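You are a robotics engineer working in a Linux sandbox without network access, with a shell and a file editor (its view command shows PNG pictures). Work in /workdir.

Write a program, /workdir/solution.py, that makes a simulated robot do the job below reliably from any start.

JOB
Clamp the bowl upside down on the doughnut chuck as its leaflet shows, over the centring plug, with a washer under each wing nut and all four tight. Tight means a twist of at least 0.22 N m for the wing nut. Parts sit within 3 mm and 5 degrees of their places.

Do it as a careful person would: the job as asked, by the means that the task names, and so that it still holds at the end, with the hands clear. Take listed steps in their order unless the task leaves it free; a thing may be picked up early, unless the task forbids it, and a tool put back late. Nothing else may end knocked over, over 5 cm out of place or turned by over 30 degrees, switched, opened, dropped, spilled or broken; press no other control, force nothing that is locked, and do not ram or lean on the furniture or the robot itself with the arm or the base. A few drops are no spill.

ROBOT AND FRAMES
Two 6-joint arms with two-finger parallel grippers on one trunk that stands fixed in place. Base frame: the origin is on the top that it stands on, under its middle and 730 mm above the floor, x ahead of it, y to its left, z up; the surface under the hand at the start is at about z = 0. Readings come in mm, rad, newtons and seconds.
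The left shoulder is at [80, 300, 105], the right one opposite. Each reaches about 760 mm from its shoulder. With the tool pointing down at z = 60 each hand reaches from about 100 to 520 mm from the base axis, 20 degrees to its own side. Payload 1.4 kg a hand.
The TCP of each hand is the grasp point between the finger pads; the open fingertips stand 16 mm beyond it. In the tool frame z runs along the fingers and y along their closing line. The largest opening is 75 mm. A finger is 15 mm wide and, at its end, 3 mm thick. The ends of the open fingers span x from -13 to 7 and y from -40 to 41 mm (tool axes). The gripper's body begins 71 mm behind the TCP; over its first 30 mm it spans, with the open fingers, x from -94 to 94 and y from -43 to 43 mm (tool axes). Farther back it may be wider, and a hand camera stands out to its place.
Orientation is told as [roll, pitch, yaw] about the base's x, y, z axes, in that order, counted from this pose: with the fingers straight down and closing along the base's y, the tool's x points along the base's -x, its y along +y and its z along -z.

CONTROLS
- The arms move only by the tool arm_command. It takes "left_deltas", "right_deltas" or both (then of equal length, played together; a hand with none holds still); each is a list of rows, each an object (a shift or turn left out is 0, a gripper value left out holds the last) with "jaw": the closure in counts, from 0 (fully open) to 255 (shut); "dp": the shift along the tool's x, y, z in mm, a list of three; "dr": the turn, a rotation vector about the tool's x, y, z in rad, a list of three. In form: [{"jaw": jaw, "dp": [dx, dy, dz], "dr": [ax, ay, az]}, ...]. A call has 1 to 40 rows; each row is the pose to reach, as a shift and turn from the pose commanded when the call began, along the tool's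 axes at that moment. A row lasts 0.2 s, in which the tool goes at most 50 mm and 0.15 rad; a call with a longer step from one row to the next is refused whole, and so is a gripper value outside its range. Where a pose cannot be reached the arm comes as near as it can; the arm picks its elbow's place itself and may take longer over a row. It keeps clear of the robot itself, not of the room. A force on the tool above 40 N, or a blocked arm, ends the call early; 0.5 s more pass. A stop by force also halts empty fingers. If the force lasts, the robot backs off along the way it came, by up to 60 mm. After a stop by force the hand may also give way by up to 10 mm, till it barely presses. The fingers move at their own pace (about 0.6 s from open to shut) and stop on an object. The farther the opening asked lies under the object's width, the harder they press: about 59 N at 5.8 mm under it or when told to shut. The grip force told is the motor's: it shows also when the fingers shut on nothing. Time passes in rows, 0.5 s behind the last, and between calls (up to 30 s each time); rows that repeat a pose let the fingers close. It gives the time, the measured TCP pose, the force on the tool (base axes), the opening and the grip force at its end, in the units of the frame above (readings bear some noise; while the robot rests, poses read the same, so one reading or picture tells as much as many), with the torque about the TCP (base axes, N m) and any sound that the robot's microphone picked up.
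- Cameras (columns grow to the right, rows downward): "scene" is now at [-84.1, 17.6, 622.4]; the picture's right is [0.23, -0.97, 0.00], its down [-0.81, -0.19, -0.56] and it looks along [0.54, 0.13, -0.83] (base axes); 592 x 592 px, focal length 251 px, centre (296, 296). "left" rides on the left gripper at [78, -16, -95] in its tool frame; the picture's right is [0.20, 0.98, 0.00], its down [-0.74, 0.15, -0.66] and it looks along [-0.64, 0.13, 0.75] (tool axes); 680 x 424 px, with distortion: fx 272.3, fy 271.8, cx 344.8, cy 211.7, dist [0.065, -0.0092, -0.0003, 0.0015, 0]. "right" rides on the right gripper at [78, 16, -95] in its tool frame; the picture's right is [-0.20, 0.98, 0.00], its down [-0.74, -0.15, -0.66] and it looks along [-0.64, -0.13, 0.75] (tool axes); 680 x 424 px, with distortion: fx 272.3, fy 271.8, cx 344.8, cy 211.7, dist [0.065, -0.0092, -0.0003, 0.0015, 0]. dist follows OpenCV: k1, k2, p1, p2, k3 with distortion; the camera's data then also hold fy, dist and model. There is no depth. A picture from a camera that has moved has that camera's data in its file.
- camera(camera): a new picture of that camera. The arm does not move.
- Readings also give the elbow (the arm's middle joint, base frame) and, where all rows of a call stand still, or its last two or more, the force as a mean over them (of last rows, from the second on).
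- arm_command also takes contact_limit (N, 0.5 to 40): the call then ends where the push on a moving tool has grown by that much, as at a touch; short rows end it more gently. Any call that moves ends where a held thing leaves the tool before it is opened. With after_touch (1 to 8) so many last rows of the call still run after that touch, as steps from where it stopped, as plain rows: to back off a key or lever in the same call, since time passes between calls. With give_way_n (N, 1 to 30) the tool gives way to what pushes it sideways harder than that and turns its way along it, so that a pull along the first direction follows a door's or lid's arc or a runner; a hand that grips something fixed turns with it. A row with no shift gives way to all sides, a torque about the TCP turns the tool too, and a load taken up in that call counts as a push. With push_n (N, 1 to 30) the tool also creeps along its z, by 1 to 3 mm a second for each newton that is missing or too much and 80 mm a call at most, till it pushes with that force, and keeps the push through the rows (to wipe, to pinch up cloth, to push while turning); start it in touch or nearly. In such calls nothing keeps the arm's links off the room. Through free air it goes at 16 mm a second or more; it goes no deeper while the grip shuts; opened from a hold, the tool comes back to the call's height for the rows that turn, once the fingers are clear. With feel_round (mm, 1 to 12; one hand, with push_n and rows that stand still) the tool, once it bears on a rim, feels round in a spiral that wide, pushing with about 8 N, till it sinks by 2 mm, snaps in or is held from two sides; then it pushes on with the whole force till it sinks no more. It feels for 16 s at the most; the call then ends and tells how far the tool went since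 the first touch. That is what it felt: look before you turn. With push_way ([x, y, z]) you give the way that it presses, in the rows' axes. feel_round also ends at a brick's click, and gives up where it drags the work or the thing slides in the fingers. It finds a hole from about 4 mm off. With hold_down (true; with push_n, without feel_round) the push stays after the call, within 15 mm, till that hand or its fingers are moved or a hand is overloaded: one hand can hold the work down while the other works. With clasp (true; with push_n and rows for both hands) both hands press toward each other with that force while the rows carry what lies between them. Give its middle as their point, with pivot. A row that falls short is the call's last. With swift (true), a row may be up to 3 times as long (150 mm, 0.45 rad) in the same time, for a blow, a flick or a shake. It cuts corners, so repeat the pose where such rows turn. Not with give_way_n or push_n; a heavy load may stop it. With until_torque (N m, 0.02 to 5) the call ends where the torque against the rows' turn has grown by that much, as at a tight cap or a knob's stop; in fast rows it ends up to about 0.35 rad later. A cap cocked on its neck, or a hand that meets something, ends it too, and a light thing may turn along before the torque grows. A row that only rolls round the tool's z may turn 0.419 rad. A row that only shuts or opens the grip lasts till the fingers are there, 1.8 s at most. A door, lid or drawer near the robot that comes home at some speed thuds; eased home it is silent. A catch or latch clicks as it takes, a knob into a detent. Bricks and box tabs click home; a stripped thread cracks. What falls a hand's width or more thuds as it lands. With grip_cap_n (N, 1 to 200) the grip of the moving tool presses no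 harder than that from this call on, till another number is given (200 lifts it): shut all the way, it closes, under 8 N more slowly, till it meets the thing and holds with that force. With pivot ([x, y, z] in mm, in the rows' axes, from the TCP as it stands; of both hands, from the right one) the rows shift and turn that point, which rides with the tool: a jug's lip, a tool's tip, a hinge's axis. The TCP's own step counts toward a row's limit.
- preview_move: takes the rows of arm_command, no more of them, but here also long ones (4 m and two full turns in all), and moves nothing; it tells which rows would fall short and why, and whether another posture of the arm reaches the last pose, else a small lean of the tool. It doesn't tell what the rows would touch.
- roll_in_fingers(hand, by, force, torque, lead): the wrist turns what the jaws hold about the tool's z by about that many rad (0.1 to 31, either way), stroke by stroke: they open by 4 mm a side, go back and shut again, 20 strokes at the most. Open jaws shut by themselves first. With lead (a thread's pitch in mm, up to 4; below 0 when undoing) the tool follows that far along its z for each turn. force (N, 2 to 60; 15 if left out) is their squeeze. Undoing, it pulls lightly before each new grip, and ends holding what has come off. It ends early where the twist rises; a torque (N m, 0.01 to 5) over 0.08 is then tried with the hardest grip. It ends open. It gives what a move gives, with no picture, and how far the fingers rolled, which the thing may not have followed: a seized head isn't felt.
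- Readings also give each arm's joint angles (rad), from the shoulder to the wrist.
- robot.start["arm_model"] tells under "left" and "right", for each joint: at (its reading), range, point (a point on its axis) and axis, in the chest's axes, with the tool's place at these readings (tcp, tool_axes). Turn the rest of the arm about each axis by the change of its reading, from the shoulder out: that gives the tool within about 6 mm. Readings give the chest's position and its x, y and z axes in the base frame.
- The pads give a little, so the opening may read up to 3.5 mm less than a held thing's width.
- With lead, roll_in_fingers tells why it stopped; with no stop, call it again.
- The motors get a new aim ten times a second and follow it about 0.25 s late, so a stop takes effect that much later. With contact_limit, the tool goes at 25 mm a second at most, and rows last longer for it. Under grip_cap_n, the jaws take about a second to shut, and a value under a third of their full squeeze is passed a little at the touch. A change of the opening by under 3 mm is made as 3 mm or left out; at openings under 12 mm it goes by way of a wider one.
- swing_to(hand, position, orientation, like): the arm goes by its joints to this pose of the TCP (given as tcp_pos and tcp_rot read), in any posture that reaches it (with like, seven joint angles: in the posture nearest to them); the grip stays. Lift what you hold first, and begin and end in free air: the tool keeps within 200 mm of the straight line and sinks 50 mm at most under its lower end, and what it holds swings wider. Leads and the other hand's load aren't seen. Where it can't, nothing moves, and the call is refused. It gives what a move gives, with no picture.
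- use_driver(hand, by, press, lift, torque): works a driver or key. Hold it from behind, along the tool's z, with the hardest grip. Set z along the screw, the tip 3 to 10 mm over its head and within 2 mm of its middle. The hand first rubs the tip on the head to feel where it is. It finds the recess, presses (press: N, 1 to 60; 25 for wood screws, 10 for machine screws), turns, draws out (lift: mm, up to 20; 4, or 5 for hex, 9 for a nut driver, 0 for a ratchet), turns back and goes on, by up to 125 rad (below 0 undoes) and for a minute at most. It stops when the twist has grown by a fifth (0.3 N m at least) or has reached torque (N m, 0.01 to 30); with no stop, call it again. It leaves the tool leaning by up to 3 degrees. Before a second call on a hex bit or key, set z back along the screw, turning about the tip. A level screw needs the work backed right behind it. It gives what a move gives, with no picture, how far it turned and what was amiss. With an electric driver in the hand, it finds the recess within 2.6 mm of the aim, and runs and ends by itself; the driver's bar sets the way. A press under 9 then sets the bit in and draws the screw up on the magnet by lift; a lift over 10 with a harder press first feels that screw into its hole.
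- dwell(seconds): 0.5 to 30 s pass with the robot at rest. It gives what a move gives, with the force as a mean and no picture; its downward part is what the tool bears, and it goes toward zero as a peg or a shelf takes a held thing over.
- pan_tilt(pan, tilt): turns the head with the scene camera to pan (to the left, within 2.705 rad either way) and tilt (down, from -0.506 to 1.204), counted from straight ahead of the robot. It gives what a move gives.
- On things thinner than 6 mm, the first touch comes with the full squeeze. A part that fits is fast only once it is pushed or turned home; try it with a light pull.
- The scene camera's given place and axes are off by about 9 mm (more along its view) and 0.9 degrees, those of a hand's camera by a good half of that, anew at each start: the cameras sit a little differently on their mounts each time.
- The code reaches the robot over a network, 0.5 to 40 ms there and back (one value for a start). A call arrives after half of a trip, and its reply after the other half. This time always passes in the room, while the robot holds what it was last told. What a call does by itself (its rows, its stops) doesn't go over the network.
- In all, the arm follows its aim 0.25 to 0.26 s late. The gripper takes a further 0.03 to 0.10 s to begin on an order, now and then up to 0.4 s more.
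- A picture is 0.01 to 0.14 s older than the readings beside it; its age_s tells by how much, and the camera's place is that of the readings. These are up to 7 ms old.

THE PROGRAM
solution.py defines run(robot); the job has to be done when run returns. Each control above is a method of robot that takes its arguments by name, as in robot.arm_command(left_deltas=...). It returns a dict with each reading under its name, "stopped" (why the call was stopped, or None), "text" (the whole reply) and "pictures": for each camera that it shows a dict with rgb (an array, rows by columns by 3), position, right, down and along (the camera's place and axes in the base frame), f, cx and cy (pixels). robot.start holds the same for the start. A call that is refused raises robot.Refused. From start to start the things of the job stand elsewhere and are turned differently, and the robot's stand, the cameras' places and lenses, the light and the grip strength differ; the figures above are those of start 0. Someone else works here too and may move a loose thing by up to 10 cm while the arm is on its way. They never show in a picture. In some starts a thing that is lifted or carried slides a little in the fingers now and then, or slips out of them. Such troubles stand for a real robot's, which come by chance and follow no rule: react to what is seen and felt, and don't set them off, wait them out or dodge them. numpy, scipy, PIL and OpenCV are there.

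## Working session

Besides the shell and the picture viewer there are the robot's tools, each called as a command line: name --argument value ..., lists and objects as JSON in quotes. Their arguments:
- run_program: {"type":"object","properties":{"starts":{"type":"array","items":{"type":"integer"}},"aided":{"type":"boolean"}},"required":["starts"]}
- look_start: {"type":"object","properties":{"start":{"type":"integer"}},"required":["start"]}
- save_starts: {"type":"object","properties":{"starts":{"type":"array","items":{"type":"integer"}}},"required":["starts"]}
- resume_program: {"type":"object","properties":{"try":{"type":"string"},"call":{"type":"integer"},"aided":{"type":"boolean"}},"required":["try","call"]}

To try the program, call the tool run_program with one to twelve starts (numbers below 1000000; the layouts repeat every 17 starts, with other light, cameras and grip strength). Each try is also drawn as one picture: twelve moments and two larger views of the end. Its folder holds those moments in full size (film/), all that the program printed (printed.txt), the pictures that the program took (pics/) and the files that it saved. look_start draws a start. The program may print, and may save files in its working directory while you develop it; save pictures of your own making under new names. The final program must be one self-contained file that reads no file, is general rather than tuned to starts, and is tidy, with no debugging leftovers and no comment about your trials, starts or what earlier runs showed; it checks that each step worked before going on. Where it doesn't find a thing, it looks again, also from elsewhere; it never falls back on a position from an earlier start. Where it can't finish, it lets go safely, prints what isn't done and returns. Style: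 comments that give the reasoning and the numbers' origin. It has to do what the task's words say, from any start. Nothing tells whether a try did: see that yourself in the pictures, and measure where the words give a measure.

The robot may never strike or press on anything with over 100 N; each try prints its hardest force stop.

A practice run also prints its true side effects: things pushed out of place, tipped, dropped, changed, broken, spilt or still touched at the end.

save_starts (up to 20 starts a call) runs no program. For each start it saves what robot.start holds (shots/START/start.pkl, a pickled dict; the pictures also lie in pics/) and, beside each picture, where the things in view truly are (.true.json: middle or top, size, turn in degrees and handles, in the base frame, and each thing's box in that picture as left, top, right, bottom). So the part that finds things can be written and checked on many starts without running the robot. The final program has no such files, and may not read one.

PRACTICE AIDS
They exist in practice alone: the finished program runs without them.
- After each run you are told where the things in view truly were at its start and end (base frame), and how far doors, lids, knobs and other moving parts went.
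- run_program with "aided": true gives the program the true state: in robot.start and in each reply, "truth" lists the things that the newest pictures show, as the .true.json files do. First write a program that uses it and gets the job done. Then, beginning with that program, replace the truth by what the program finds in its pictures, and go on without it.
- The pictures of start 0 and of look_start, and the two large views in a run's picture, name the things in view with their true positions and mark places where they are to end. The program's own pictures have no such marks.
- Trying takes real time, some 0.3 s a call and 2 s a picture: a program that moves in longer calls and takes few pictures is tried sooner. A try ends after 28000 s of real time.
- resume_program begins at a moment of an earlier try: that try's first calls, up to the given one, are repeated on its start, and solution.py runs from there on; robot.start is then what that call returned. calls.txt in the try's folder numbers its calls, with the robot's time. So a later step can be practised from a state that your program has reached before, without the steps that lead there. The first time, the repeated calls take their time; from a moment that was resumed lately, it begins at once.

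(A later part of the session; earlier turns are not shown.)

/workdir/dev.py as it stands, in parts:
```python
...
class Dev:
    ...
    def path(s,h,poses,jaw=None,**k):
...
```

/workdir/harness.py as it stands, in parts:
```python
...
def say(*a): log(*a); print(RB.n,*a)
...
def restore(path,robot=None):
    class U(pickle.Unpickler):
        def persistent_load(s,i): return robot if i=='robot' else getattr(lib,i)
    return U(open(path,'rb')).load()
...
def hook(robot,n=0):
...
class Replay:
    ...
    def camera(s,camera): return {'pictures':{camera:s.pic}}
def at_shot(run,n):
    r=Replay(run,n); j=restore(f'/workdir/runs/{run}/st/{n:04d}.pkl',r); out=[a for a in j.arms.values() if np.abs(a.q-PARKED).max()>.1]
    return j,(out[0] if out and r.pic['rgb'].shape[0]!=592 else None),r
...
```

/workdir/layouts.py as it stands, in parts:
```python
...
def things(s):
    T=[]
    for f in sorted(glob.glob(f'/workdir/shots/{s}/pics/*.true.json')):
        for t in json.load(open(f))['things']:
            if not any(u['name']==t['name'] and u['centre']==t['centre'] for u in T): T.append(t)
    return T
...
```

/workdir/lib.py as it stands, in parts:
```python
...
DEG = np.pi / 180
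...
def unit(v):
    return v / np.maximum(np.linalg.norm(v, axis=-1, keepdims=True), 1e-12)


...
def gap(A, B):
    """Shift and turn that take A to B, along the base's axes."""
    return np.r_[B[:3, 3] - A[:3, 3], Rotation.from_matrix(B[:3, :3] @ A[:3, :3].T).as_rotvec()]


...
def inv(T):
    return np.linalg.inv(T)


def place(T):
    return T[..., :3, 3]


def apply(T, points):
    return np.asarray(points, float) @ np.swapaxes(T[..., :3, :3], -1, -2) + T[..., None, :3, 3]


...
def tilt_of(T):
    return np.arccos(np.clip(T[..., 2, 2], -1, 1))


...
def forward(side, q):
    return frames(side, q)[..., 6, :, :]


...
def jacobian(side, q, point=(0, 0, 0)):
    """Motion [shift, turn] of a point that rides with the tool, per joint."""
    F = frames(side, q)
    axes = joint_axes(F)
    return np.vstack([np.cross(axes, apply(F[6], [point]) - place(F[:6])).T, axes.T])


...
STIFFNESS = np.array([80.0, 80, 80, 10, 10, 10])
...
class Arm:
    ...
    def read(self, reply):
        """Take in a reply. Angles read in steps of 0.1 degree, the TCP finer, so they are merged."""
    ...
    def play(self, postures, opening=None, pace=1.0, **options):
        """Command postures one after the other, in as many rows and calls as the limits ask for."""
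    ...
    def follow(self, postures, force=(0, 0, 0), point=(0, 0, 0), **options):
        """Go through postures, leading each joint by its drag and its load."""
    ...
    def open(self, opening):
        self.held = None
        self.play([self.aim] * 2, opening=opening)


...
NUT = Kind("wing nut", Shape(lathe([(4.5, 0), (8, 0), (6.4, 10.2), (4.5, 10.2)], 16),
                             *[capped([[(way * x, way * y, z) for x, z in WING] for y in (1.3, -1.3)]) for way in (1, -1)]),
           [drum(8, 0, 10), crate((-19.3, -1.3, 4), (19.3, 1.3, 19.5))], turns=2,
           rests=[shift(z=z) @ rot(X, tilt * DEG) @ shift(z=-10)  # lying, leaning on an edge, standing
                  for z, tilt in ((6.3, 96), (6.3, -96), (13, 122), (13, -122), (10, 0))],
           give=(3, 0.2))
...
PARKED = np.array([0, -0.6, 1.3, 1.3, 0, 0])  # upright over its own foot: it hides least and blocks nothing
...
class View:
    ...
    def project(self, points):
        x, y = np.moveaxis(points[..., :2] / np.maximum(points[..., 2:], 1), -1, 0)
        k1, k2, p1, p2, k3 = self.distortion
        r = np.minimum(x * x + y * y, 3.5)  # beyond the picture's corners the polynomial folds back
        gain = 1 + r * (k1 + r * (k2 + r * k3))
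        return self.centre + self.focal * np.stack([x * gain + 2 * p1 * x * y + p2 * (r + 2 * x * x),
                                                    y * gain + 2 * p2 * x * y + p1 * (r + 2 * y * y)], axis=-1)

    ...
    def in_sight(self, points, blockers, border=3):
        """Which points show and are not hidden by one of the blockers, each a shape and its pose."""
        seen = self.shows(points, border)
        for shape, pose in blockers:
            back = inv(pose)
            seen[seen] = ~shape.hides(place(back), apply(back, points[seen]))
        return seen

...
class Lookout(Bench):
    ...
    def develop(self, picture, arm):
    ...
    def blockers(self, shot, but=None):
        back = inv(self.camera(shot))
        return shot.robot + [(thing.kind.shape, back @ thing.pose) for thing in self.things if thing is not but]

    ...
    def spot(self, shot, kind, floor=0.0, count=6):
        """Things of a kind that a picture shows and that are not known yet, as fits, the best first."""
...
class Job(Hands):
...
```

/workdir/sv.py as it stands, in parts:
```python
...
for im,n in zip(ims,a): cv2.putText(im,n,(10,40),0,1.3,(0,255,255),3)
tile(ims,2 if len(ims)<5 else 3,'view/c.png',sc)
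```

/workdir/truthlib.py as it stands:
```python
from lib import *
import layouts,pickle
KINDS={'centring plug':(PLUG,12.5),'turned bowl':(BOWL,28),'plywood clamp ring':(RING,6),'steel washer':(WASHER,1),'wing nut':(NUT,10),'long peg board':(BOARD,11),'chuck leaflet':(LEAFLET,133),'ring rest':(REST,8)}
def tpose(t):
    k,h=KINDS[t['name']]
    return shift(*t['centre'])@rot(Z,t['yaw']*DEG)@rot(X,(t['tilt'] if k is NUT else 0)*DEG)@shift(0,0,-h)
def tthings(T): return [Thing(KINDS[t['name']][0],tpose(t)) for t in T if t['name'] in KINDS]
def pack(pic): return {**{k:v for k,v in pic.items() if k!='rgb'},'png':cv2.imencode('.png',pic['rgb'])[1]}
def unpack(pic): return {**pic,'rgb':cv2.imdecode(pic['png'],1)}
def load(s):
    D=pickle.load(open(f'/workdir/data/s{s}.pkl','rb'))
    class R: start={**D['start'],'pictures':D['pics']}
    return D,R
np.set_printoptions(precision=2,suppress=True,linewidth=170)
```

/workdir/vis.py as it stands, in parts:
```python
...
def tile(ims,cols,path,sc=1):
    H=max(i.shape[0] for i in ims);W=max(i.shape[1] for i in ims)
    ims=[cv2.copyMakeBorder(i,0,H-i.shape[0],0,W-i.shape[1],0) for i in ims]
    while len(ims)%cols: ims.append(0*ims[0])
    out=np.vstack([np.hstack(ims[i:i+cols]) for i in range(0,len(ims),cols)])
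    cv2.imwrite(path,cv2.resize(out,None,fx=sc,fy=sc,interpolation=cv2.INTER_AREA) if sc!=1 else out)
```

run_program --starts '[18,20]' --aided true

```text
start 18: the program ran to its end; ended at 71 s after 17 calls; force stops 0; side effects: none; picture: runs/024_start18/film.png
truly, at the start (base frame, mm): centring plug middle [123.0, -471.0, 13.0], turned 173.0 degrees; turned bowl middle [340.0, -511.0, 28.0], turned -156.0 degrees; plywood clamp ring middle [500.0, 144.0, 21.0], turned -91.0 degrees; steel washer middle [272.0, 286.0, 19.0], turned -115.0 degrees; steel washer middle [248.0, 236.0, 19.0], turned -115.0 degrees; steel washer middle [224.0, 185.0, 19.0], turned -115.0 degrees; steel washer middle [200.0, 134.0, 19.0], turned -115.0 degrees; wing nut middle [121.0, 121.0, 6.0], turned -104.0 degrees; wing nut middle [262.0, -11.0, 6.0], turned -82.0 degrees; wing nut middle [498.0, -33.0, 6.0], turned -71.0 degrees; wing nut middle [382.0, -132.0, 6.0], turned 132.0 degrees; ring rest middle [493.0, 198.0, 8.0], turned -96.0 degrees; long peg board middle [257.0, 200.0, 11.0], turned -115.0 degrees; chuck leaflet middle [584.0, -410.0, 133.0], turned -90.0 degrees
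truly, at the end (base frame, mm): centring plug middle [123.0, -471.0, 13.0], turned 173.0 degrees; turned bowl middle [340.0, -511.0, 28.0], turned -156.0 degrees; plywood clamp ring middle [500.0, 144.0, 21.0], turned -91.0 degrees; steel washer middle [272.0, 286.0, 19.0], turned -115.0 degrees; steel washer middle [248.0, 236.0, 19.0], turned -115.0 degrees; steel washer middle [224.0, 185.0, 19.0], turned -115.0 degrees; steel washer middle [200.0, 134.0, 19.0], turned -115.0 degrees; wing nut middle [121.0, 121.0, 6.0], turned -104.0 degrees; wing nut middle [262.0, -11.0, 6.0], turned -82.0 degrees; wing nut middle [498.0, -33.0, 6.0], turned -71.0 degrees; wing nut middle [382.0, -132.0, 6.0], turned 132.0 degrees
17 argin=50)
    ~~~~~~~~~~~^^^^^^^^^^^^^^^^^^^^^^^^^^^^^^^^^^^^^^^^^^^^^^^^^^^^^^^^^^^^^^^^^^
  File "/workdir/lib.py", line 806, in travel
    arm.follow(way[1:], opening=opening, pace=1.0 if arm.held is None else 0.6)
    ~~~~~~~~~~^^^^^^^^^^^^^^^^^^^^^^^^^^^^^^^^^^^^^^^^^^^^^^^^^^^^^^^^^^^^^^^^^
  File "/workdir/lib.py", line 543, in follow
    self.play(aims, **options)
    ~~~~~~~~~^^^^^^^^^^^^^^^^^
  File "/workdir/lib.py", line 532, in play
    raise Setback(f"the {self.side} arm stopped short ({reply['stopped'] or 'out of reach'})")
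lib.Setback: the left arm stopped short (out of reach)

start 20: the program ran to its end; ended at 339 s after 95 calls; force stops 0; side effects: none; picture: runs/024_start20/film.png
truly, at the start (base frame, mm): centring plug middle [198.0, -36.0, 13.0], turned -139.0 degrees; turned bowl middle [306.0, -425.0, 28.0], turned -10.0 degrees; plywood clamp ring middle [603.0, 261.0, 17.0], turned -151.0 degrees; steel washer middle [314.0, 321.0, 19.0], turned -95.0 degrees; steel washer middle [310.0, 265.0, 19.0], turned -95.0 degrees; steel washer middle [305.0, 210.0, 19.0], turned -95.0 degrees; steel washer middle [300.0, 154.0, 19.0], turned -95.0 degrees; wing nut middle [217.0, 177.0, 6.0], turned 155.0 degrees; wing nut middle [503.0, 81.0, 6.0], turned -175.0 degrees; wing nut middle [356.0, 335.0, 14.0], turned 65.0 degrees; wing nut middle [394.0, 245.0, 10.0], turned -97.0 degrees; long peg board middle [331.0, 235.0, 11.0], turned -95.0 degrees; chuck leaflet middle [608.0, -266.0, 133.0], turned -91.0 degrees; ring rest middle [584.0, 328.0, 8.0], turned -121.0 degrees; turned spindle middle [413.0, -700.0, 21.0], turned -90.0 degrees; acorn finial middle [267.0, -686.0, 13.0], turned -90.0 degrees
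truly, at the end (base frame, mm): centring plug middle [198.0, -36.0, 13.0], turned -139.0 degrees; turned bowl middle [306.0, -425.0, 28.0], turned -10.0 degrees; plywood clamp ring middle [603.0, 261.0, 17.0], turned -151.0 degrees; steel washer middle [314.0, 321.0, 19.0], turned -95.0 degrees; steel washer middle [310.0, 265.0, 19.0], turned -95.0 degrees; steel washer middle [305.0, 210.0, 19.0], turned -95.0 degrees; steel washer middle [300.0, 154.0, 19.0], turned -95.0 degrees; wing nut middle [217.0, 177.0, 6.0], turned 155.0 degrees; wing nut middle [503.0, 81.0, 6.0], turned -175.0 degrees; wing nut middle [356.0, 335.0, 14.0], turned 65.0 degrees; wing nut middle [394.0, 245.0, 10.0], turned -97.0 degrees
95 Traceback (most recent call last):
  File "solution.py", line 8, in run
    j.take_stock(); mark(j,'stock')
    ~~~~~~~~~~~~^^
  File "/workdir/lib.py", line 1392, in take_stock
    self.find(kind)
    ~~~~~~~~~^^^^^^
  File "/workdir/harness.py", line 42, in g
    r=f(s,*a,**k)
  File "/workdir/lib.py", line 1384, in find
    raise Setback(f"no {kind.name} to be found")
lib.Setback: no wing nut to be found
```

```bash
cd /workdir; cat runs/024_start18/log.txt | cut -c1-420; echo; tail -52 runs/024_start20/log.txt | cut -c1-150
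```

```text
6 adopt leaflet 0.54 [ 600.66 -401.27  133.  ]
6 adopt ring 0.79 [508.17 152.23  12.61]
6 adopt chuck 0.78 [ 306.28 -283.25    0.01]
6 adopt peg board 0.74 [259.5  202.32  11.  ]
6 adopt bowl 0.83 [ 342.8  -512.94   28.  ]
8 look left ring 0.76 peg b 0.79 | miss
10 look left ring 0.77 peg b 0.67 | miss
12 look left ring 0.72 | miss
14 look left ring 0.71 | miss
16 look left chuck 0.83 | miss
17   > ['left hand out of reach, approached as far as the arm can: row 22 (row 22: joint 4 at its end (1 is at the shoulder); short by 9.0 mm and 0.035 rad)'] [0.728, -0.572, 0.0, 1.033, 1.377, 1.096, 1.026] [0.03, -0.609, 0.0, 1.307, 1.307, 1.599, 0.016]
17 argin=50)
    ~~~~~~~~~~~^^^^^^^^^^^^^^^^^^^^^^^^^^^^^^^^^^^^^^^^^^^^^^^^^^^^^^^^^^^^^^^^^^
  File "/workdir/lib.py", line 806, in travel
    arm.follow(way[1:], opening=opening, pace=1.0 if arm.held is None else 0.6)
    ~~~~~~~~~~^^^^^^^^^^^^^^^^^^^^^^^^^^^^^^^^^^^^^^^^^^^^^^^^^^^^^^^^^^^^^^^^^
  File "/workdir/lib.py", line 543, in follow
    self.play(aims, **options)
    ~~~~~~~~~^^^^^^^^^^^^^^^^^
  File "/workdir/lib.py", line 532, in play
    raise Setback(f"the {self.side} arm stopped short ({reply['stopped'] or 'out of reach'})")
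lib.Setback: the left arm stopped short (out of reach)


51 search wing nut
54 look left ring 0.87 | miss
54 search wing nut
56 look left | miss
56 search wing nut
58 look left wing  0.72 | miss
58 search wing nut
60 look left peg b 0.63 | miss
60 adopt wing nut 0.63 [355.85 332.41   5.99]
60 search wing nut
62 look left | miss
62 search wing nut
65 look left ring 0.87 | miss
65 search wing nut
68 look right bowl 0.82 | miss
68 search wing nut
70 look right plug 0.71 chuck 0.83 | miss
70 search wing nut
73 look left plug 0.61 bowl 0.90 | miss
73 search wing nut
75 look left | miss
75 search wing nut
78 look right plug 0.68 | miss
78 search wing nut
81 look left | miss
81 search wing nut
83 look left | miss
83 search wing nut
85 look left | miss
85 search wing nut
88 look right bowl 0.87 | miss
88 search wing nut
88 search wing nut
91 look left ring 0.87 | miss
91 search wing nut
93 look left plug 0.77 chuck 0.82 | miss
93 search wing nut
95 look left | miss
95 search wing nut
95 Traceback (most recent call last):
  File "solution.py", line 8, in run
    j.take_stock(); mark(j,'stock')
    ~~~~~~~~~~~~^^
  File "/workdir/lib.py", line 1392, in take_stock
    self.find(kind)
    ~~~~~~~~~^^^^^^
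  File "/workdir/harness.py", line 42, in g
    r=f(s,*a,**k)
  File "/workdir/lib.py", line 1384, in find
    raise Setback(f"no {kind.name} to be found")
lib.Setback: no wing nut to be found
```

```bash
cd /workdir; head -48 runs/024_start20/log.txt | cut -c1-120 | grep -v search; cat > t20.py <<'EOF'
from harness import *
import glob
for run in ('024_start18','024_start20'):
    L={'left':[],'right':[]}
    for f in sorted(glob.glob(f'runs/{run}/st/0*.pkl')):
        j=restore(f)
        for s,a in j.arms.items():
            l=(a.aim-a.q)*1e3
            if not L[s] or np.abs(l-L[s][-1][:6]).max()>.5: L[s].append(np.r_[l,gap(forward(s,a.q),forward(s,a.aim))[:3]])
    for s in L: print(run,s,len(L[s]),'\n mean',np.mean(L[s],0),'\n min',np.min(L[s],0),'\n max',np.max(L[s],0))
EOF
python3 t20.py
```

```text
6 adopt leaflet 0.68 [ 610.57 -258.57  132.99]
6 adopt ring 0.82 [612.24 265.81  11.53]
6 adopt chuck 0.74 [ 356.48 -136.08   -0.  ]
6 adopt peg board 0.74 [332.87 234.92  11.  ]
6 adopt bowl 0.88 [ 305.75 -424.47   28.  ]
6 adopt plug 0.75 [199.27 -37.41  12.5 ]
8 look left ring 0.74 peg b 0.71 | miss
10 look left peg b 0.77 chuck 0.84 plug 0.66 | miss
13 look left chuck 0.85 plug 0.71 | miss
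15 look left chuck 0.82 plug 0.67 | miss
17 look left chuck 0.79 bowl 0.87 | miss
19 look left chuck 0.74 plug 0.77 peg b 0.61 ring 0.68 | miss
21 look left chuck 0.77 plug 0.68 bowl 0.87 | miss
24 look right bowl 0.77 leafl 0.64 | miss
26 look right chuck 0.78 plug 0.72 bowl 0.79 | miss
29 look right plug 0.69 peg b 0.58 | miss
31 look right chuck 0.79 plug 0.57 bowl 0.88 ring 0.57 leafl 0.47 | miss
33 look right chuck 0.79 leafl 0.70 | miss
35 look right bowl 0.84 leafl 0.58 | miss
37 look right plug 0.71 peg b 0.58 | miss
37 close look washer [314.8  321.83  18.08]
40 look left peg b 0.74 washe 0.91 washe 0.90 | miss
40 close look washer [305.49 210.21  17.98]
42 look left peg b 0.76 ring 0.67 washe 0.88 washe 0.79 | miss
42 find wing nut
44 look left peg b 0.86 washe 0.88 washe 0.94 washe 0.91 | miss
44 adopt wing nut 0.69 [217.75 176.9    7.35]
44 adopt wing nut 0.51 [504.89  80.98   5.02]
46 look left peg b 0.88 ring 0.72 washe 0.89 washe 0.93 washe 0.85 washe 0.89 wing  0.68 | miss
49 look right chuck 0.78 plug 0.65 ring 0.63 | miss
51 look right plug 0.72 peg b 0.72 | miss
54 look left ring 0.87 | miss
56 look left | miss
58 look left wing  0.72 | miss
60 look left peg b 0.63 | miss
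60 adopt wing nut 0.63 [355.85 332.41   5.99]
62 look left | miss
65 look left ring 0.87 | miss
024_start18 left 6 
 mean [ 2.41  1.98  1.58  5.39  3.59 -0.91 -1.29  0.03 -1.6 ] 
 min [ -6.4   -3.5  -11.97   0.67  -6.61 -11.03  -2.46  -1.37  -6.29] 
 max [21.41  7.04 14.79 11.85 17.75  5.41  0.06  1.75  1.87]
024_start18 right 1 
 mean [-33.59   8.71 -12.5   -7.14 -29.68 -16.02   2.58  -1.84   3.88] 
 min [-33.59   8.71 -12.5   -7.14 -29.68 -16.02   2.58  -1.84   3.88] 
 max [-33.59   8.71 -12.5   -7.14 -29.68 -16.02   2.58  -1.84   3.88]
024_start20 left 31 
 mean [ 1.71  5.5  -0.62 -1.14  1.81  0.92  0.33 -0.08 -1.76] 
 min [-13.56 -14.02 -12.59 -14.78 -14.28  -7.47  -1.54  -3.25  -7.39] 
 max [31.   20.5  15.33  9.68 30.22 11.54  2.49  2.06  2.17]
024_start20 right 19 
 mean [ 2.27  4.54 -3.22 -0.81  0.91  1.98  0.38  0.21 -0.07] 
 min [ -9.55  -2.84 -23.87 -16.48  -9.59 -13.51  -1.71  -2.11  -2.52] 
 max [18.04 19.92  4.57 12.29 21.48 17.99  2.46  3.7   3.41]
```

```bash
cd /workdir; cp solution.py dev_full.py; cat > solution.py <<'EOF'
import sys; sys.path.insert(0,'/workdir')
from harness import *
def run(robot):
    rb=hook(robot); j=Job(rb)
    def probe(a,tag):
        q0=a.q.copy(); out=[];tq=[]
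        for sg in (1,-1,1,-1):
            a.play([q0+sg*0.06,q0]); out.append((a.aim-a.q)*1e3)
            w=np.r_[np.array(rb.last[a.side+'_wrist_force'])*1e-3,rb.last[a.side+'_moment']]; tq.append(-jacobian(a.side,a.q).T@w/STIFFNESS*1e3)
        say(a.side,tag,'mean lag',np.mean(out,0),'half',(np.mean(out[1::2],0)-np.mean(out[::2],0))/2,'by wrench',np.mean(tq,0),'half',(np.mean(tq[1::2],0)-np.mean(tq[::2],0))/2)
    for a in j.arms.values():
        probe(a,'start')
        T=forward(a.side,a.q); e=Rotation.from_matrix(T[:3,:3]@np.diag([-1.,1,-1])).as_euler('xyz'); q=a.q.copy()
        r=rb.swing_to(hand=a.side,position=place(T).tolist(),orientation=e.tolist(),like=rb.last[a.side+'_joint angles']); a.read(r); a.aim=q; say('swing moved',(a.q-q)*1e3,r['time_s'])
        probe(a,'swung')
        a.follow([np.r_[a.q[0],PARKED[1:]],PARKED]); probe(a,'parked')
EOF
```

```text
(no output)
```

run_program --starts '[18,20]' --aided true

```text
start 18: the program ran to its end; ended at 39 s after 28 calls; force stops 0; side effects: none; picture: runs/025_start18/film.png
truly, at the start (base frame, mm): centring plug middle [123.0, -471.0, 13.0], turned 173.0 degrees; turned bowl middle [340.0, -511.0, 28.0], turned -156.0 degrees; plywood clamp ring middle [500.0, 144.0, 21.0], turned -91.0 degrees; steel washer middle [272.0, 286.0, 19.0], turned -115.0 degrees; steel washer middle [248.0, 236.0, 19.0], turned -115.0 degrees; steel washer middle [224.0, 185.0, 19.0], turned -115.0 degrees; steel washer middle [200.0, 134.0, 19.0], turned -115.0 degrees; wing nut middle [121.0, 121.0, 6.0], turned -104.0 degrees; wing nut middle [262.0, -11.0, 6.0], turned -82.0 degrees; wing nut middle [498.0, -33.0, 6.0], turned -71.0 degrees; wing nut middle [382.0, -132.0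, 6.0], turned 132.0 degrees; ring rest middle [493.0, 198.0, 8.0], turned -96.0 degrees; long peg board middle [257.0, 200.0, 11.0], turned -115.0 degrees; chuck leaflet middle [584.0, -410.0, 133.0], turned -90.0 degrees
truly, at the end (base frame, mm): centring plug middle [123.0, -471.0, 13.0], turned 173.0 degrees; turned bowl middle [340.0, -511.0, 28.0], turned -156.0 degrees; plywood clamp ring middle [500.0, 144.0, 21.0], turned -91.0 degrees; steel washer middle [272.0, 286.0, 19.0], turned -115.0 degrees; steel washer middle [248.0, 236.0, 19.0], turned -115.0 degrees; steel washer middle [224.0, 185.0, 19.0], turned -115.0 degrees; steel washer middle [200.0, 134.0, 19.0], turned -115.0 degrees; wing nut middle [121.0, 121.0, 6.0], turned -104.0 degrees; wing nut middle [262.0, -11.0, 6.0], turned -82.0 degrees; wing nut middle [498.0, -33.0, 6.0], turned -71.0 degrees; wing nut middle [382.0, -132.0, 6.0], turned 132.0 degrees; long peg board middle [257.0, 200.0, 11.0], turned -115.0 degrees
4 left start mean lag [-1.76  1.65 -2.02 -0.28 -0.66 -1.9 ] half [ 5.29 17.15 -1.01  8.82  5.4   5.28] by wrench [-1.92 -2.08 -1.57  0.33  8.04 -3.55] half [ 2.23  5.56  3.16 -7.16 -7.23  4.95]
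5 swing moved [-1.61 -0.42 -0.09  0.42 -1.9  -1.06] 6.2
9 left swung mean lag [-2.   -7.62  7.3  -4.06 -0.39 -1.71] half [ 2.85 15.11 -1.95  8.24  5.66  3.41] by wrench [  0.38  -1.66  -4.3  -23.81  -1.92   2.44] half [  2.48  -0.35 -10.54 -80.33  -5.9    7.45]
14 left parked mean lag [-12.98  -1.51   6.91  -2.27 -13.74  -5.58] half [3.71 3.95 2.88 8.85 5.68 5.45] by wrench [  3.75   2.09   1.12  -3.26 -27.58  11.61] half [  0.98  -0.07  -2.26 -12.36  -7.81   5.5 ]
18 right start mean lag [ 0.85 -0.39 -8.59  7.36 -1.52  0.53] half [ 3.75 14.8   5.34  3.68  4.93  3.66] by wrench [ -0.07  -4.67  -9.47 -43.35  -0.25  -5.98] half [  0.6    6.13   0.56 -33.85  -1.41   2.8 ]
19 swing moved [-2.69  1.36 -0.34  0.31 -1.15 -1.11] 26.0
23 right swung mean lag [-0.06 -3.56  6.25 -2.84 -1.44 -0.69] half [ 4.21 10.11  9.21  1.63  4.36  4.99] by wrench [ 1.1   0.21  0.93  6.39 -3.35  0.35] half [  3.15   3.8    0.13 -22.09  -9.06   8.43]
28 right parked mean lag [ 4.46  1.45 -6.03  2.17  5.91  3.49] half [ 1.12  5.36 -2.22 13.13  5.41  4.56] by wrench [ 0.21  0.64  2.31 14.05 -0.38 -2.71] half [  6.07   4.19   5.96  27.89 -45.28  18.46]

start 20: the program ran to its end; ended at 39 s after 28 calls; force stops 0; side effects: none; picture: runs/025_start20/film.png
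truly, at the start (base frame, mm): centring plug middle [198.0, -36.0, 13.0], turned -139.0 degrees; turned bowl middle [306.0, -425.0, 28.0], turned -10.0 degrees; plywood clamp ring middle [603.0, 261.0, 17.0], turned -151.0 degrees; steel washer middle [314.0, 321.0, 19.0], turned -95.0 degrees; steel washer middle [310.0, 265.0, 19.0], turned -95.0 degrees; steel washer middle [305.0, 210.0, 19.0], turned -95.0 degrees; steel washer middle [300.0, 154.0, 19.0], turned -95.0 degrees; wing nut middle [217.0, 177.0, 6.0], turned 155.0 degrees; wing nut middle [503.0, 81.0, 6.0], turned -175.0 degrees; wing nut middle [356.0, 335.0, 14.0], turned 65.0 degrees; wing nut middle [394.0, 245.0, 10.0], turned -97.0 degrees; long peg board middle [331.0, 235.0, 11.0], turned -95.0 degrees; chuck leaflet middle [608.0, -266.0, 133.0], turned -91.0 degrees; ring rest middle [584.0, 328.0, 8.0], turned -121.0 degrees; turned spindle middle [413.0, -700.0, 21.0], turned -90.0 degrees; acorn finial middle [267.0, -686.0, 13.0], turned -90.0 degrees
truly, at the end (base frame, mm): centring plug middle [198.0, -36.0, 13.0], turned -139.0 degrees; turned bowl middle [306.0, -425.0, 28.0], turned -10.0 degrees; plywood clamp ring middle [603.0, 261.0, 17.0], turned -151.0 degrees; steel washer middle [314.0, 321.0, 19.0], turned -95.0 degrees; steel washer middle [310.0, 265.0, 19.0], turned -95.0 degrees; steel washer middle [305.0, 210.0, 19.0], turned -95.0 degrees; steel washer middle [300.0, 154.0, 19.0], turned -95.0 degrees; wing nut middle [217.0, 177.0, 6.0], turned 155.0 degrees; wing nut middle [503.0, 81.0, 6.0], turned -175.0 degrees; wing nut middle [356.0, 335.0, 14.0], turned 65.0 degrees; wing nut middle [394.0, 245.0, 10.0], turned -97.0 degrees; long peg board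 middle [331.0, 235.0, 11.0], turned -95.0 degrees
4 left start mean lag [-1.05 -0.9   0.36 -0.55 -1.53 -0.27] half [ 5.18 15.58  2.83  5.15  7.52  6.03] by wrench [  2.39  -2.65  -7.27 -39.51  -8.5   -0.61] half [ 2.66  8.26 10.44 30.16 -9.52  5.88]
5 swing moved [-0.19  4.02  1.14 -0.71  0.1  -0.13] 6.2
9 left swung mean lag [ 0.24 -2.68  4.58 -0.44 -0.57 -0.22] half [ 5.36 15.01  4.47  3.04  4.1   5.66] by wrench [ 0.72  3.48  8.95 50.85 -2.78 -0.08] half [ 3.01  6.    4.07 -4.83 -9.85  9.06]
14 left parked mean lag [11.62 -0.4   2.46 -1.31 10.85  7.85] half [15.39  2.68  9.12  6.39 18.83  8.71] by wrench [  0.64   0.42  -1.39 -11.13  -4.61   1.28] half [  4.17   4.23   7.85  43.4  -31.73  15.16]
18 right start mean lag [-1.77  0.13 -1.53 -0.5  -2.63 -1.98] half [ 2.53 11.7   4.94  1.39  4.79  4.85] by wrench [-0.93 -1.02  0.44  8.46  4.27  0.02] half [  1.46   1.55  -4.1  -40.77  -3.64   8.65]
19 swing moved [-0.86  0.14  0.15 -0.16 -1.58 -0.94] 25.6
23 right swung mean lag [ 1.05  1.32 -4.61  2.75  0.98  1.45] half [3.63 9.68 6.05 1.03 5.8  4.82] by wrench [-0.14 -1.43  0.99 16.76 -1.71 -0.58] half [  0.7   -0.68  -8.51 -62.7    0.12   3.08]
28 right parked mean lag [ 5.49  1.88 -3.54  0.38  5.15  3.15] half [ 1.76  4.25  2.39 11.21 -0.26  3.62] by wrench [-1.32 -2.45 -2.37 -5.01 10.14 -5.29] half [-0.97  5.63  9.06 42.4   6.83 -3.07]
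```

```bash
cd /workdir; cat vis.py | head -60; cat > t21.py <<'EOF'
from harness import *
import glob
run=sys.argv[1]; P=np.array(eval(sys.argv[2]),float); ims=[]
for f in sorted(glob.glob(f'runs/{run}/st/0*.pic')):
    n=int(f[-8:-4]); j,arm,r=at_shot(run,n)
    if arm is None: continue
    shot=j.develop(r.pic,arm); p=apply(inv(j.camera(shot)),[P])
    if shot.view.in_sight(p,j.blockers(shot),20)[0] and np.linalg.norm(p)<420:
        u=shot.view.project(p)[0]; im=cv2.getRectSubPix(r.pic['rgb'][...,::-1].copy(),(64,64),tuple(u)); im=cv2.resize(im,None,fx=4,fy=4,interpolation=cv2.INTER_CUBIC)
        fits=[(f.merit,place(j.camera(shot)@f.pose),tilt_of(j.camera(shot)@f.pose)/DEG) for f in j.spot(shot,NUT)]
        mine=[f for f in fits if np.linalg.norm(f[1]-P)<20]
        s=unit(P-place(j.camera(shot)))
        print(n,f'd {np.linalg.norm(p):.0f} obl {np.arccos(-s[2])/DEG:.0f}',[(round(m,2),round(t)) for m,_,t in mine],'others',[round(f[0],2) for f in fits if np.linalg.norm(f[1]-P)>=20])
        cv2.putText(im,str(n),(5,20),0,.7,(0,255,255),2); ims.append(im)
tile(ims[:12],6,'view/c.png',1)
EOF
OMP_NUM_THREADS=1 python3 t21.py 024_start20 "(394,245,10)"
```

```text
from truthlib import *
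def draw(im,view,kind,pose,blockers=(),col=(0,255,0),sc=1,n=500):
    _,px,_,w,_=view.trace(kind.shape,pose,blockers,n)
    for (u,v),k in zip(px,w): cv2.circle(im,(int((u+.5)*sc*16-8),int((v+.5)*sc*16-8)),18,col if k>.7 else (255,200,0) if k>.4 else (255,0,255),-1,cv2.LINE_AA,4)
def bgr(pic,sc=1): return cv2.resize(np.ascontiguousarray(pic['rgb'][:,:,::-1]),None,fx=sc,fy=sc,interpolation=cv2.INTER_CUBIC)
def tile(ims,cols,path,sc=1):
    H=max(i.shape[0] for i in ims);W=max(i.shape[1] for i in ims)
    ims=[cv2.copyMakeBorder(i,0,H-i.shape[0],0,W-i.shape[1],0) for i in ims]
    while len(ims)%cols: ims.append(0*ims[0])
    out=np.vstack([np.hstack(ims[i:i+cols]) for i in range(0,len(ims),cols)])
    cv2.imwrite(path,cv2.resize(out,None,fx=sc,fy=sc,interpolation=cv2.INTER_AREA) if sc!=1 else out)
8 d 297 obl 34 [(np.float64(0.33), 5), (np.float64(0.28), 108)] others [np.float64(0.29), np.float64(0.26), np.float64(0.25), np.float64(0.19)]
10 d 321 obl 36 [] others [np.float64(0.3), np.float64(0.25), np.float64(0.25), np.float64(0.21), np.float64(0.19), np.float64(0.16)]
19 d 295 obl 57 [(np.float64(0.18), 123), (np.float64(0.06), 97)] others [np.float64(0.22), np.float64(0.17), np.float64(0.16)]
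40 d 241 obl 27 [(np.float64(0.25), 20), (np.float64(0.23), 95)] others [np.float64(0.53), np.float64(0.26), np.float64(0.23), np.float64(0.12)]
42 d 213 obl 29 [(np.float64(0.33), 7), (np.float64(0.19), 116), (np.float64(0.18), 98)] others [np.float64(0.23), np.float64(0.16)]
46 d 297 obl 32 [(np.float64(0.26), 10), (np.float64(0.22), 124)] others [np.float64(0.27), np.float64(0.21), np.float64(0.15), np.float64(0.11)]
91 d 354 obl 28 [(np.float64(0.44), 4), (np.float64(0.26), 101), (np.float64(0.2), 96)] others [np.float64(0.3), np.float64(0.2), np.float64(0.14)]
```

View /workdir/view/c.png

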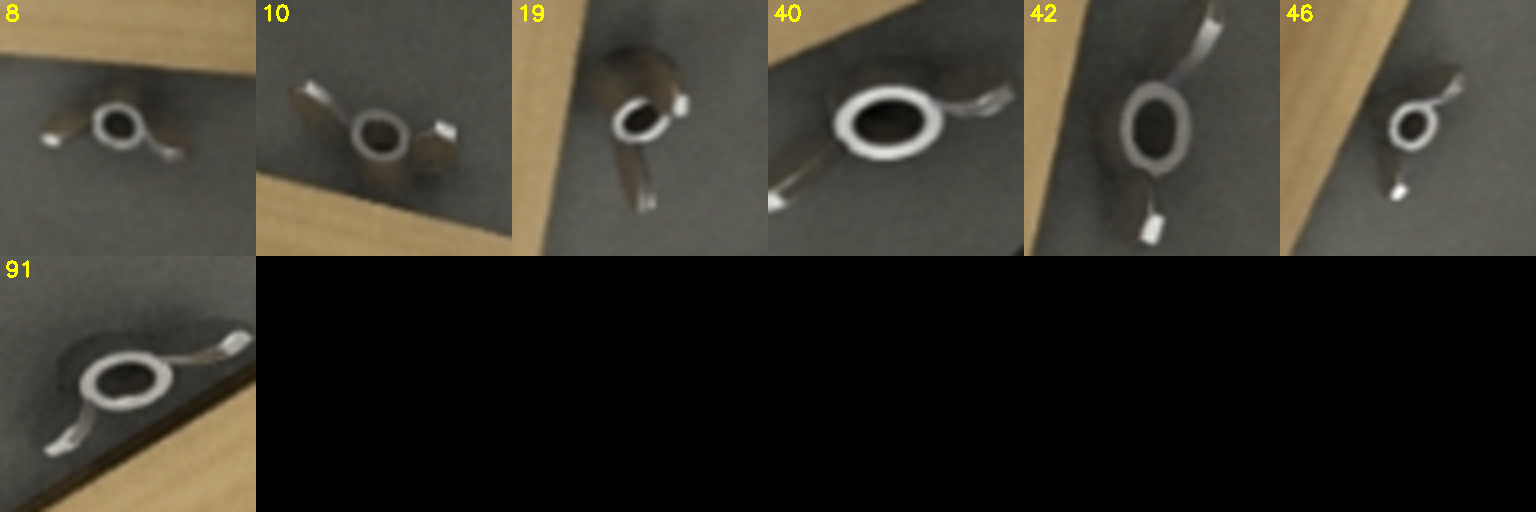

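```bash
cd /workdir; cat truthlib.py; cat t16.py | head -40; ls -la data | head -50
```

```text
from lib import *
import layouts,pickle
KINDS={'centring plug':(PLUG,12.5),'turned bowl':(BOWL,28),'plywood clamp ring':(RING,6),'steel washer':(WASHER,1),'wing nut':(NUT,10),'long peg board':(BOARD,11),'chuck leaflet':(LEAFLET,133),'ring rest':(REST,8)}
def tpose(t):
    k,h=KINDS[t['name']]
    return shift(*t['centre'])@rot(Z,t['yaw']*DEG)@rot(X,(t['tilt'] if k is NUT else 0)*DEG)@shift(0,0,-h)
def tthings(T): return [Thing(KINDS[t['name']][0],tpose(t)) for t in T if t['name'] in KINDS]
def pack(pic): return {**{k:v for k,v in pic.items() if k!='rgb'},'png':cv2.imencode('.png',pic['rgb'])[1]}
def unpack(pic): return {**pic,'rgb':cv2.imdecode(pic['png'],1)}
def load(s):
    D=pickle.load(open(f'/workdir/data/s{s}.pkl','rb'))
    class R: start={**D['start'],'pictures':D['pics']}
    return D,R
np.set_printoptions(precision=2,suppress=True,linewidth=170)
from harness import *
j,a,r=at_shot('022_start20',10); j.look(a); t=sorted([t for t in j.things if t.kind in (CHUCK,RING,BOARD,BOWL,PLUG)],key=lambda t:np.linalg.norm(t.middle-place(SHOULDER['left'])))[1]
q,_=j.viewpoints(a,t.middle,(230,320),50); g=q[np.argmax(np.linalg.norm(q[:,None]-[PARKED,a.q,j.calibration.sightings[-4][0].q if 0 else a.q],axis=2).min(1))]
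print(a.q,g)
for x in np.linspace(a.q,g,8):
    F=a.links(x); print(x,own_clearance(F,*arm_balls('left',F,75)),j.clearance(a,x,75,j.obstacles(a)))
total 146348
drwxr-xr-x  2 agent agent    4096 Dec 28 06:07 .
drwxr-xr-x 11 agent agent    4096 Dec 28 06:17 ..
-rw-r--r--  1 agent agent   69117 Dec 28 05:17 cal17.pkl
-rw-r--r--  1 agent agent   52766 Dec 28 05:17 cal18.pkl
-rw-r--r--  1 agent agent   60316 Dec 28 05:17 cal19.pkl
-rw-r--r--  1 agent agent   64084 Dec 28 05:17 cal20.pkl
-rw-r--r--  1 agent agent   58111 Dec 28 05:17 cal21.pkl
-rw-r--r--  1 agent agent   48344 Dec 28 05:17 cal22.pkl
-rw-r--r--  1 agent agent   58432 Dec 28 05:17 cal23.pkl
-rw-r--r--  1 agent agent   61879 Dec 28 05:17 cal24.pkl
-rw-r--r--  1 agent agent   57469 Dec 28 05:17 cal25.pkl
-rw-r--r--  1 agent agent   57176 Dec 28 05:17 cal26.pkl
-rw-r--r--  1 agent agent   61238 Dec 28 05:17 cal27.pkl
-rw-r--r--  1 agent agent   50254 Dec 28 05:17 cal28.pkl
-rw-r--r--  1 agent agent   59688 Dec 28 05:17 cal29.pkl
-rw-r--r--  1 agent agent   53073 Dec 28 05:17 cal30.pkl
-rw-r--r--  1 agent agent   47421 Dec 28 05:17 cal31.pkl
-rw-r--r--  1 agent agent   67861 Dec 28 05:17 cal32.pkl
-rw-r--r--  1 agent agent   50254 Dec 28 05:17 cal33.pkl
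-rw-r--r--  1 agent agent 9959088 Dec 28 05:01 s17.pkl
-rw-r--r--  1 agent agent 8907323 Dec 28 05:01 s18.pkl
-rw-r--r--  1 agent agent 9898911 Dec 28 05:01 s19.pkl
-rw-r--r--  1 agent agent 8992817 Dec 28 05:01 s20.pkl
-rw-r--r--  1 agent agent 8544858 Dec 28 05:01 s21.pkl
-rw-r--r--  1 agent agent 7862352 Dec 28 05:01 s22.pkl
-rw-r--r--  1 agent agent 8927196 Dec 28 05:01 s23.pkl
-rw-r--r--  1 agent agent 8821199 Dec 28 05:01 s24.pkl
-rw-r--r--  1 agent agent 8019550 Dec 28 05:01 s25.pkl
-rw-r--r--  1 agent agent 9184616 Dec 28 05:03 s26.pkl
-rw-r--r--  1 agent agent 8403980 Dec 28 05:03 s27.pkl
-rw-r--r--  1 agent agent 7884882 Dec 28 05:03 s28.pkl
-rw-r--r--  1 agent agent 9461183 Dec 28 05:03 s29.pkl
-rw-r--r--  1 agent agent 7909137 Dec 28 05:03 s30.pkl
-rw-r--r--  1 agent agent 8257946 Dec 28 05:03 s31.pkl
-rw-r--r--  1 agent agent 8755140 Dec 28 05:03 s32.pkl
-rw-r--r--  1 agent agent 8540239 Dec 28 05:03 s33.pkl
-rw-r--r--  1 agent agent  477932 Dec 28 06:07 self.pkl
```

```bash
cd /workdir; cat calall.py | head -40; python3 - <<'EOF'
from harness import *
D,R=load(20); print(D.keys()); 
for k,v in D.items():
    if isinstance(v,list): print(k,len(v),type(v[0]), v[0].keys() if isinstance(v[0],dict) else [type(x) for x in v[0]])
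o=pickle.load(open('data/cal20.pkl','rb')); print(o.keys()); print(layouts.things(20)[7])
EOF
```

```text
from cal import *
from multiprocessing import Pool
cv2.setNumThreads(1)
FING='fing' in sys.argv
def one(s):
    D,arms,cal,things,rec,_=calibrate(s,fingers=FING)
    cams=[]
    for l in D['log']:
        arm=arms.get(l['cam'])
        if arm: arm.q,arm.slack=l['q'],l['slack']
        e=Eye(l['pic'],arm); cams.append((e.pose(cal.errors[e.name]),arm and e.on_tool(arm.errors)))
    out=dict(errors=cal.errors,sig=np.sqrt(np.diag(cal.spread))[:52],cams=cams,things=[(t.kind.name,t.site.pose,t.truth) for t in things],rec=[(i,n,tuple(f),k) for i,n,f,k in rec],res=cal.residuals,mount={k:a.mount for k,a in arms.items()})
    pickle.dump(out,open(f'data/cal{s}.pkl','wb')); return out
if __name__=='__main__':
    O=Pool(2).map(one,range(17,34))
    sc=np.r_[np.full(11,1e3),np.ones(3),np.full(3,1e3),np.ones(3),np.full(3,1e3)]
    for k in ('left','right'):
        E=np.array([o['errors'][k] for o in O])*sc; print(k,'mean',E.mean(0)); print('   std',E.std(0)); print('   sig',np.mean([o['sig'][:23] if k=='left' else o['sig'][23:46] for o in O],0)*sc)
    E=np.array([o['errors']['scene'] for o in O])*[1,1,1,57,57,57]; print('scene',E.mean(0),E.std(0))
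    for n in sorted({r[1] for o in O for r in o['rec']}):
        res=[x for o in O for r,x in zip(o['rec'],o['res']) if r[1]==n]; sup=[r[2][1] for o in O for r in o['rec'] if r[1]==n]
        print(n,len(res),'res',np.percentile(res,[50,90,100]),'support',np.percentile(sup,[10,50,90]))
dict_keys(['start', 'pics', 'log', 'truth'])
log 20 <class 'dict'> dict_keys(['cam', 'tag', 'pic', 'truth', 'slack', 'width', 'q'])
truth 16 <class 'dict'> dict_keys(['name', 'centre', 'size', 'yaw', 'tilt', 'foot_top_z'])
dict_keys(['errors', 'sig', 'cams', 'things', 'rec', 'res', 'mount'])Traceback (most recent call last):
  File "<stdin>", line 5, in <module>
IndexError: list index out of range
```

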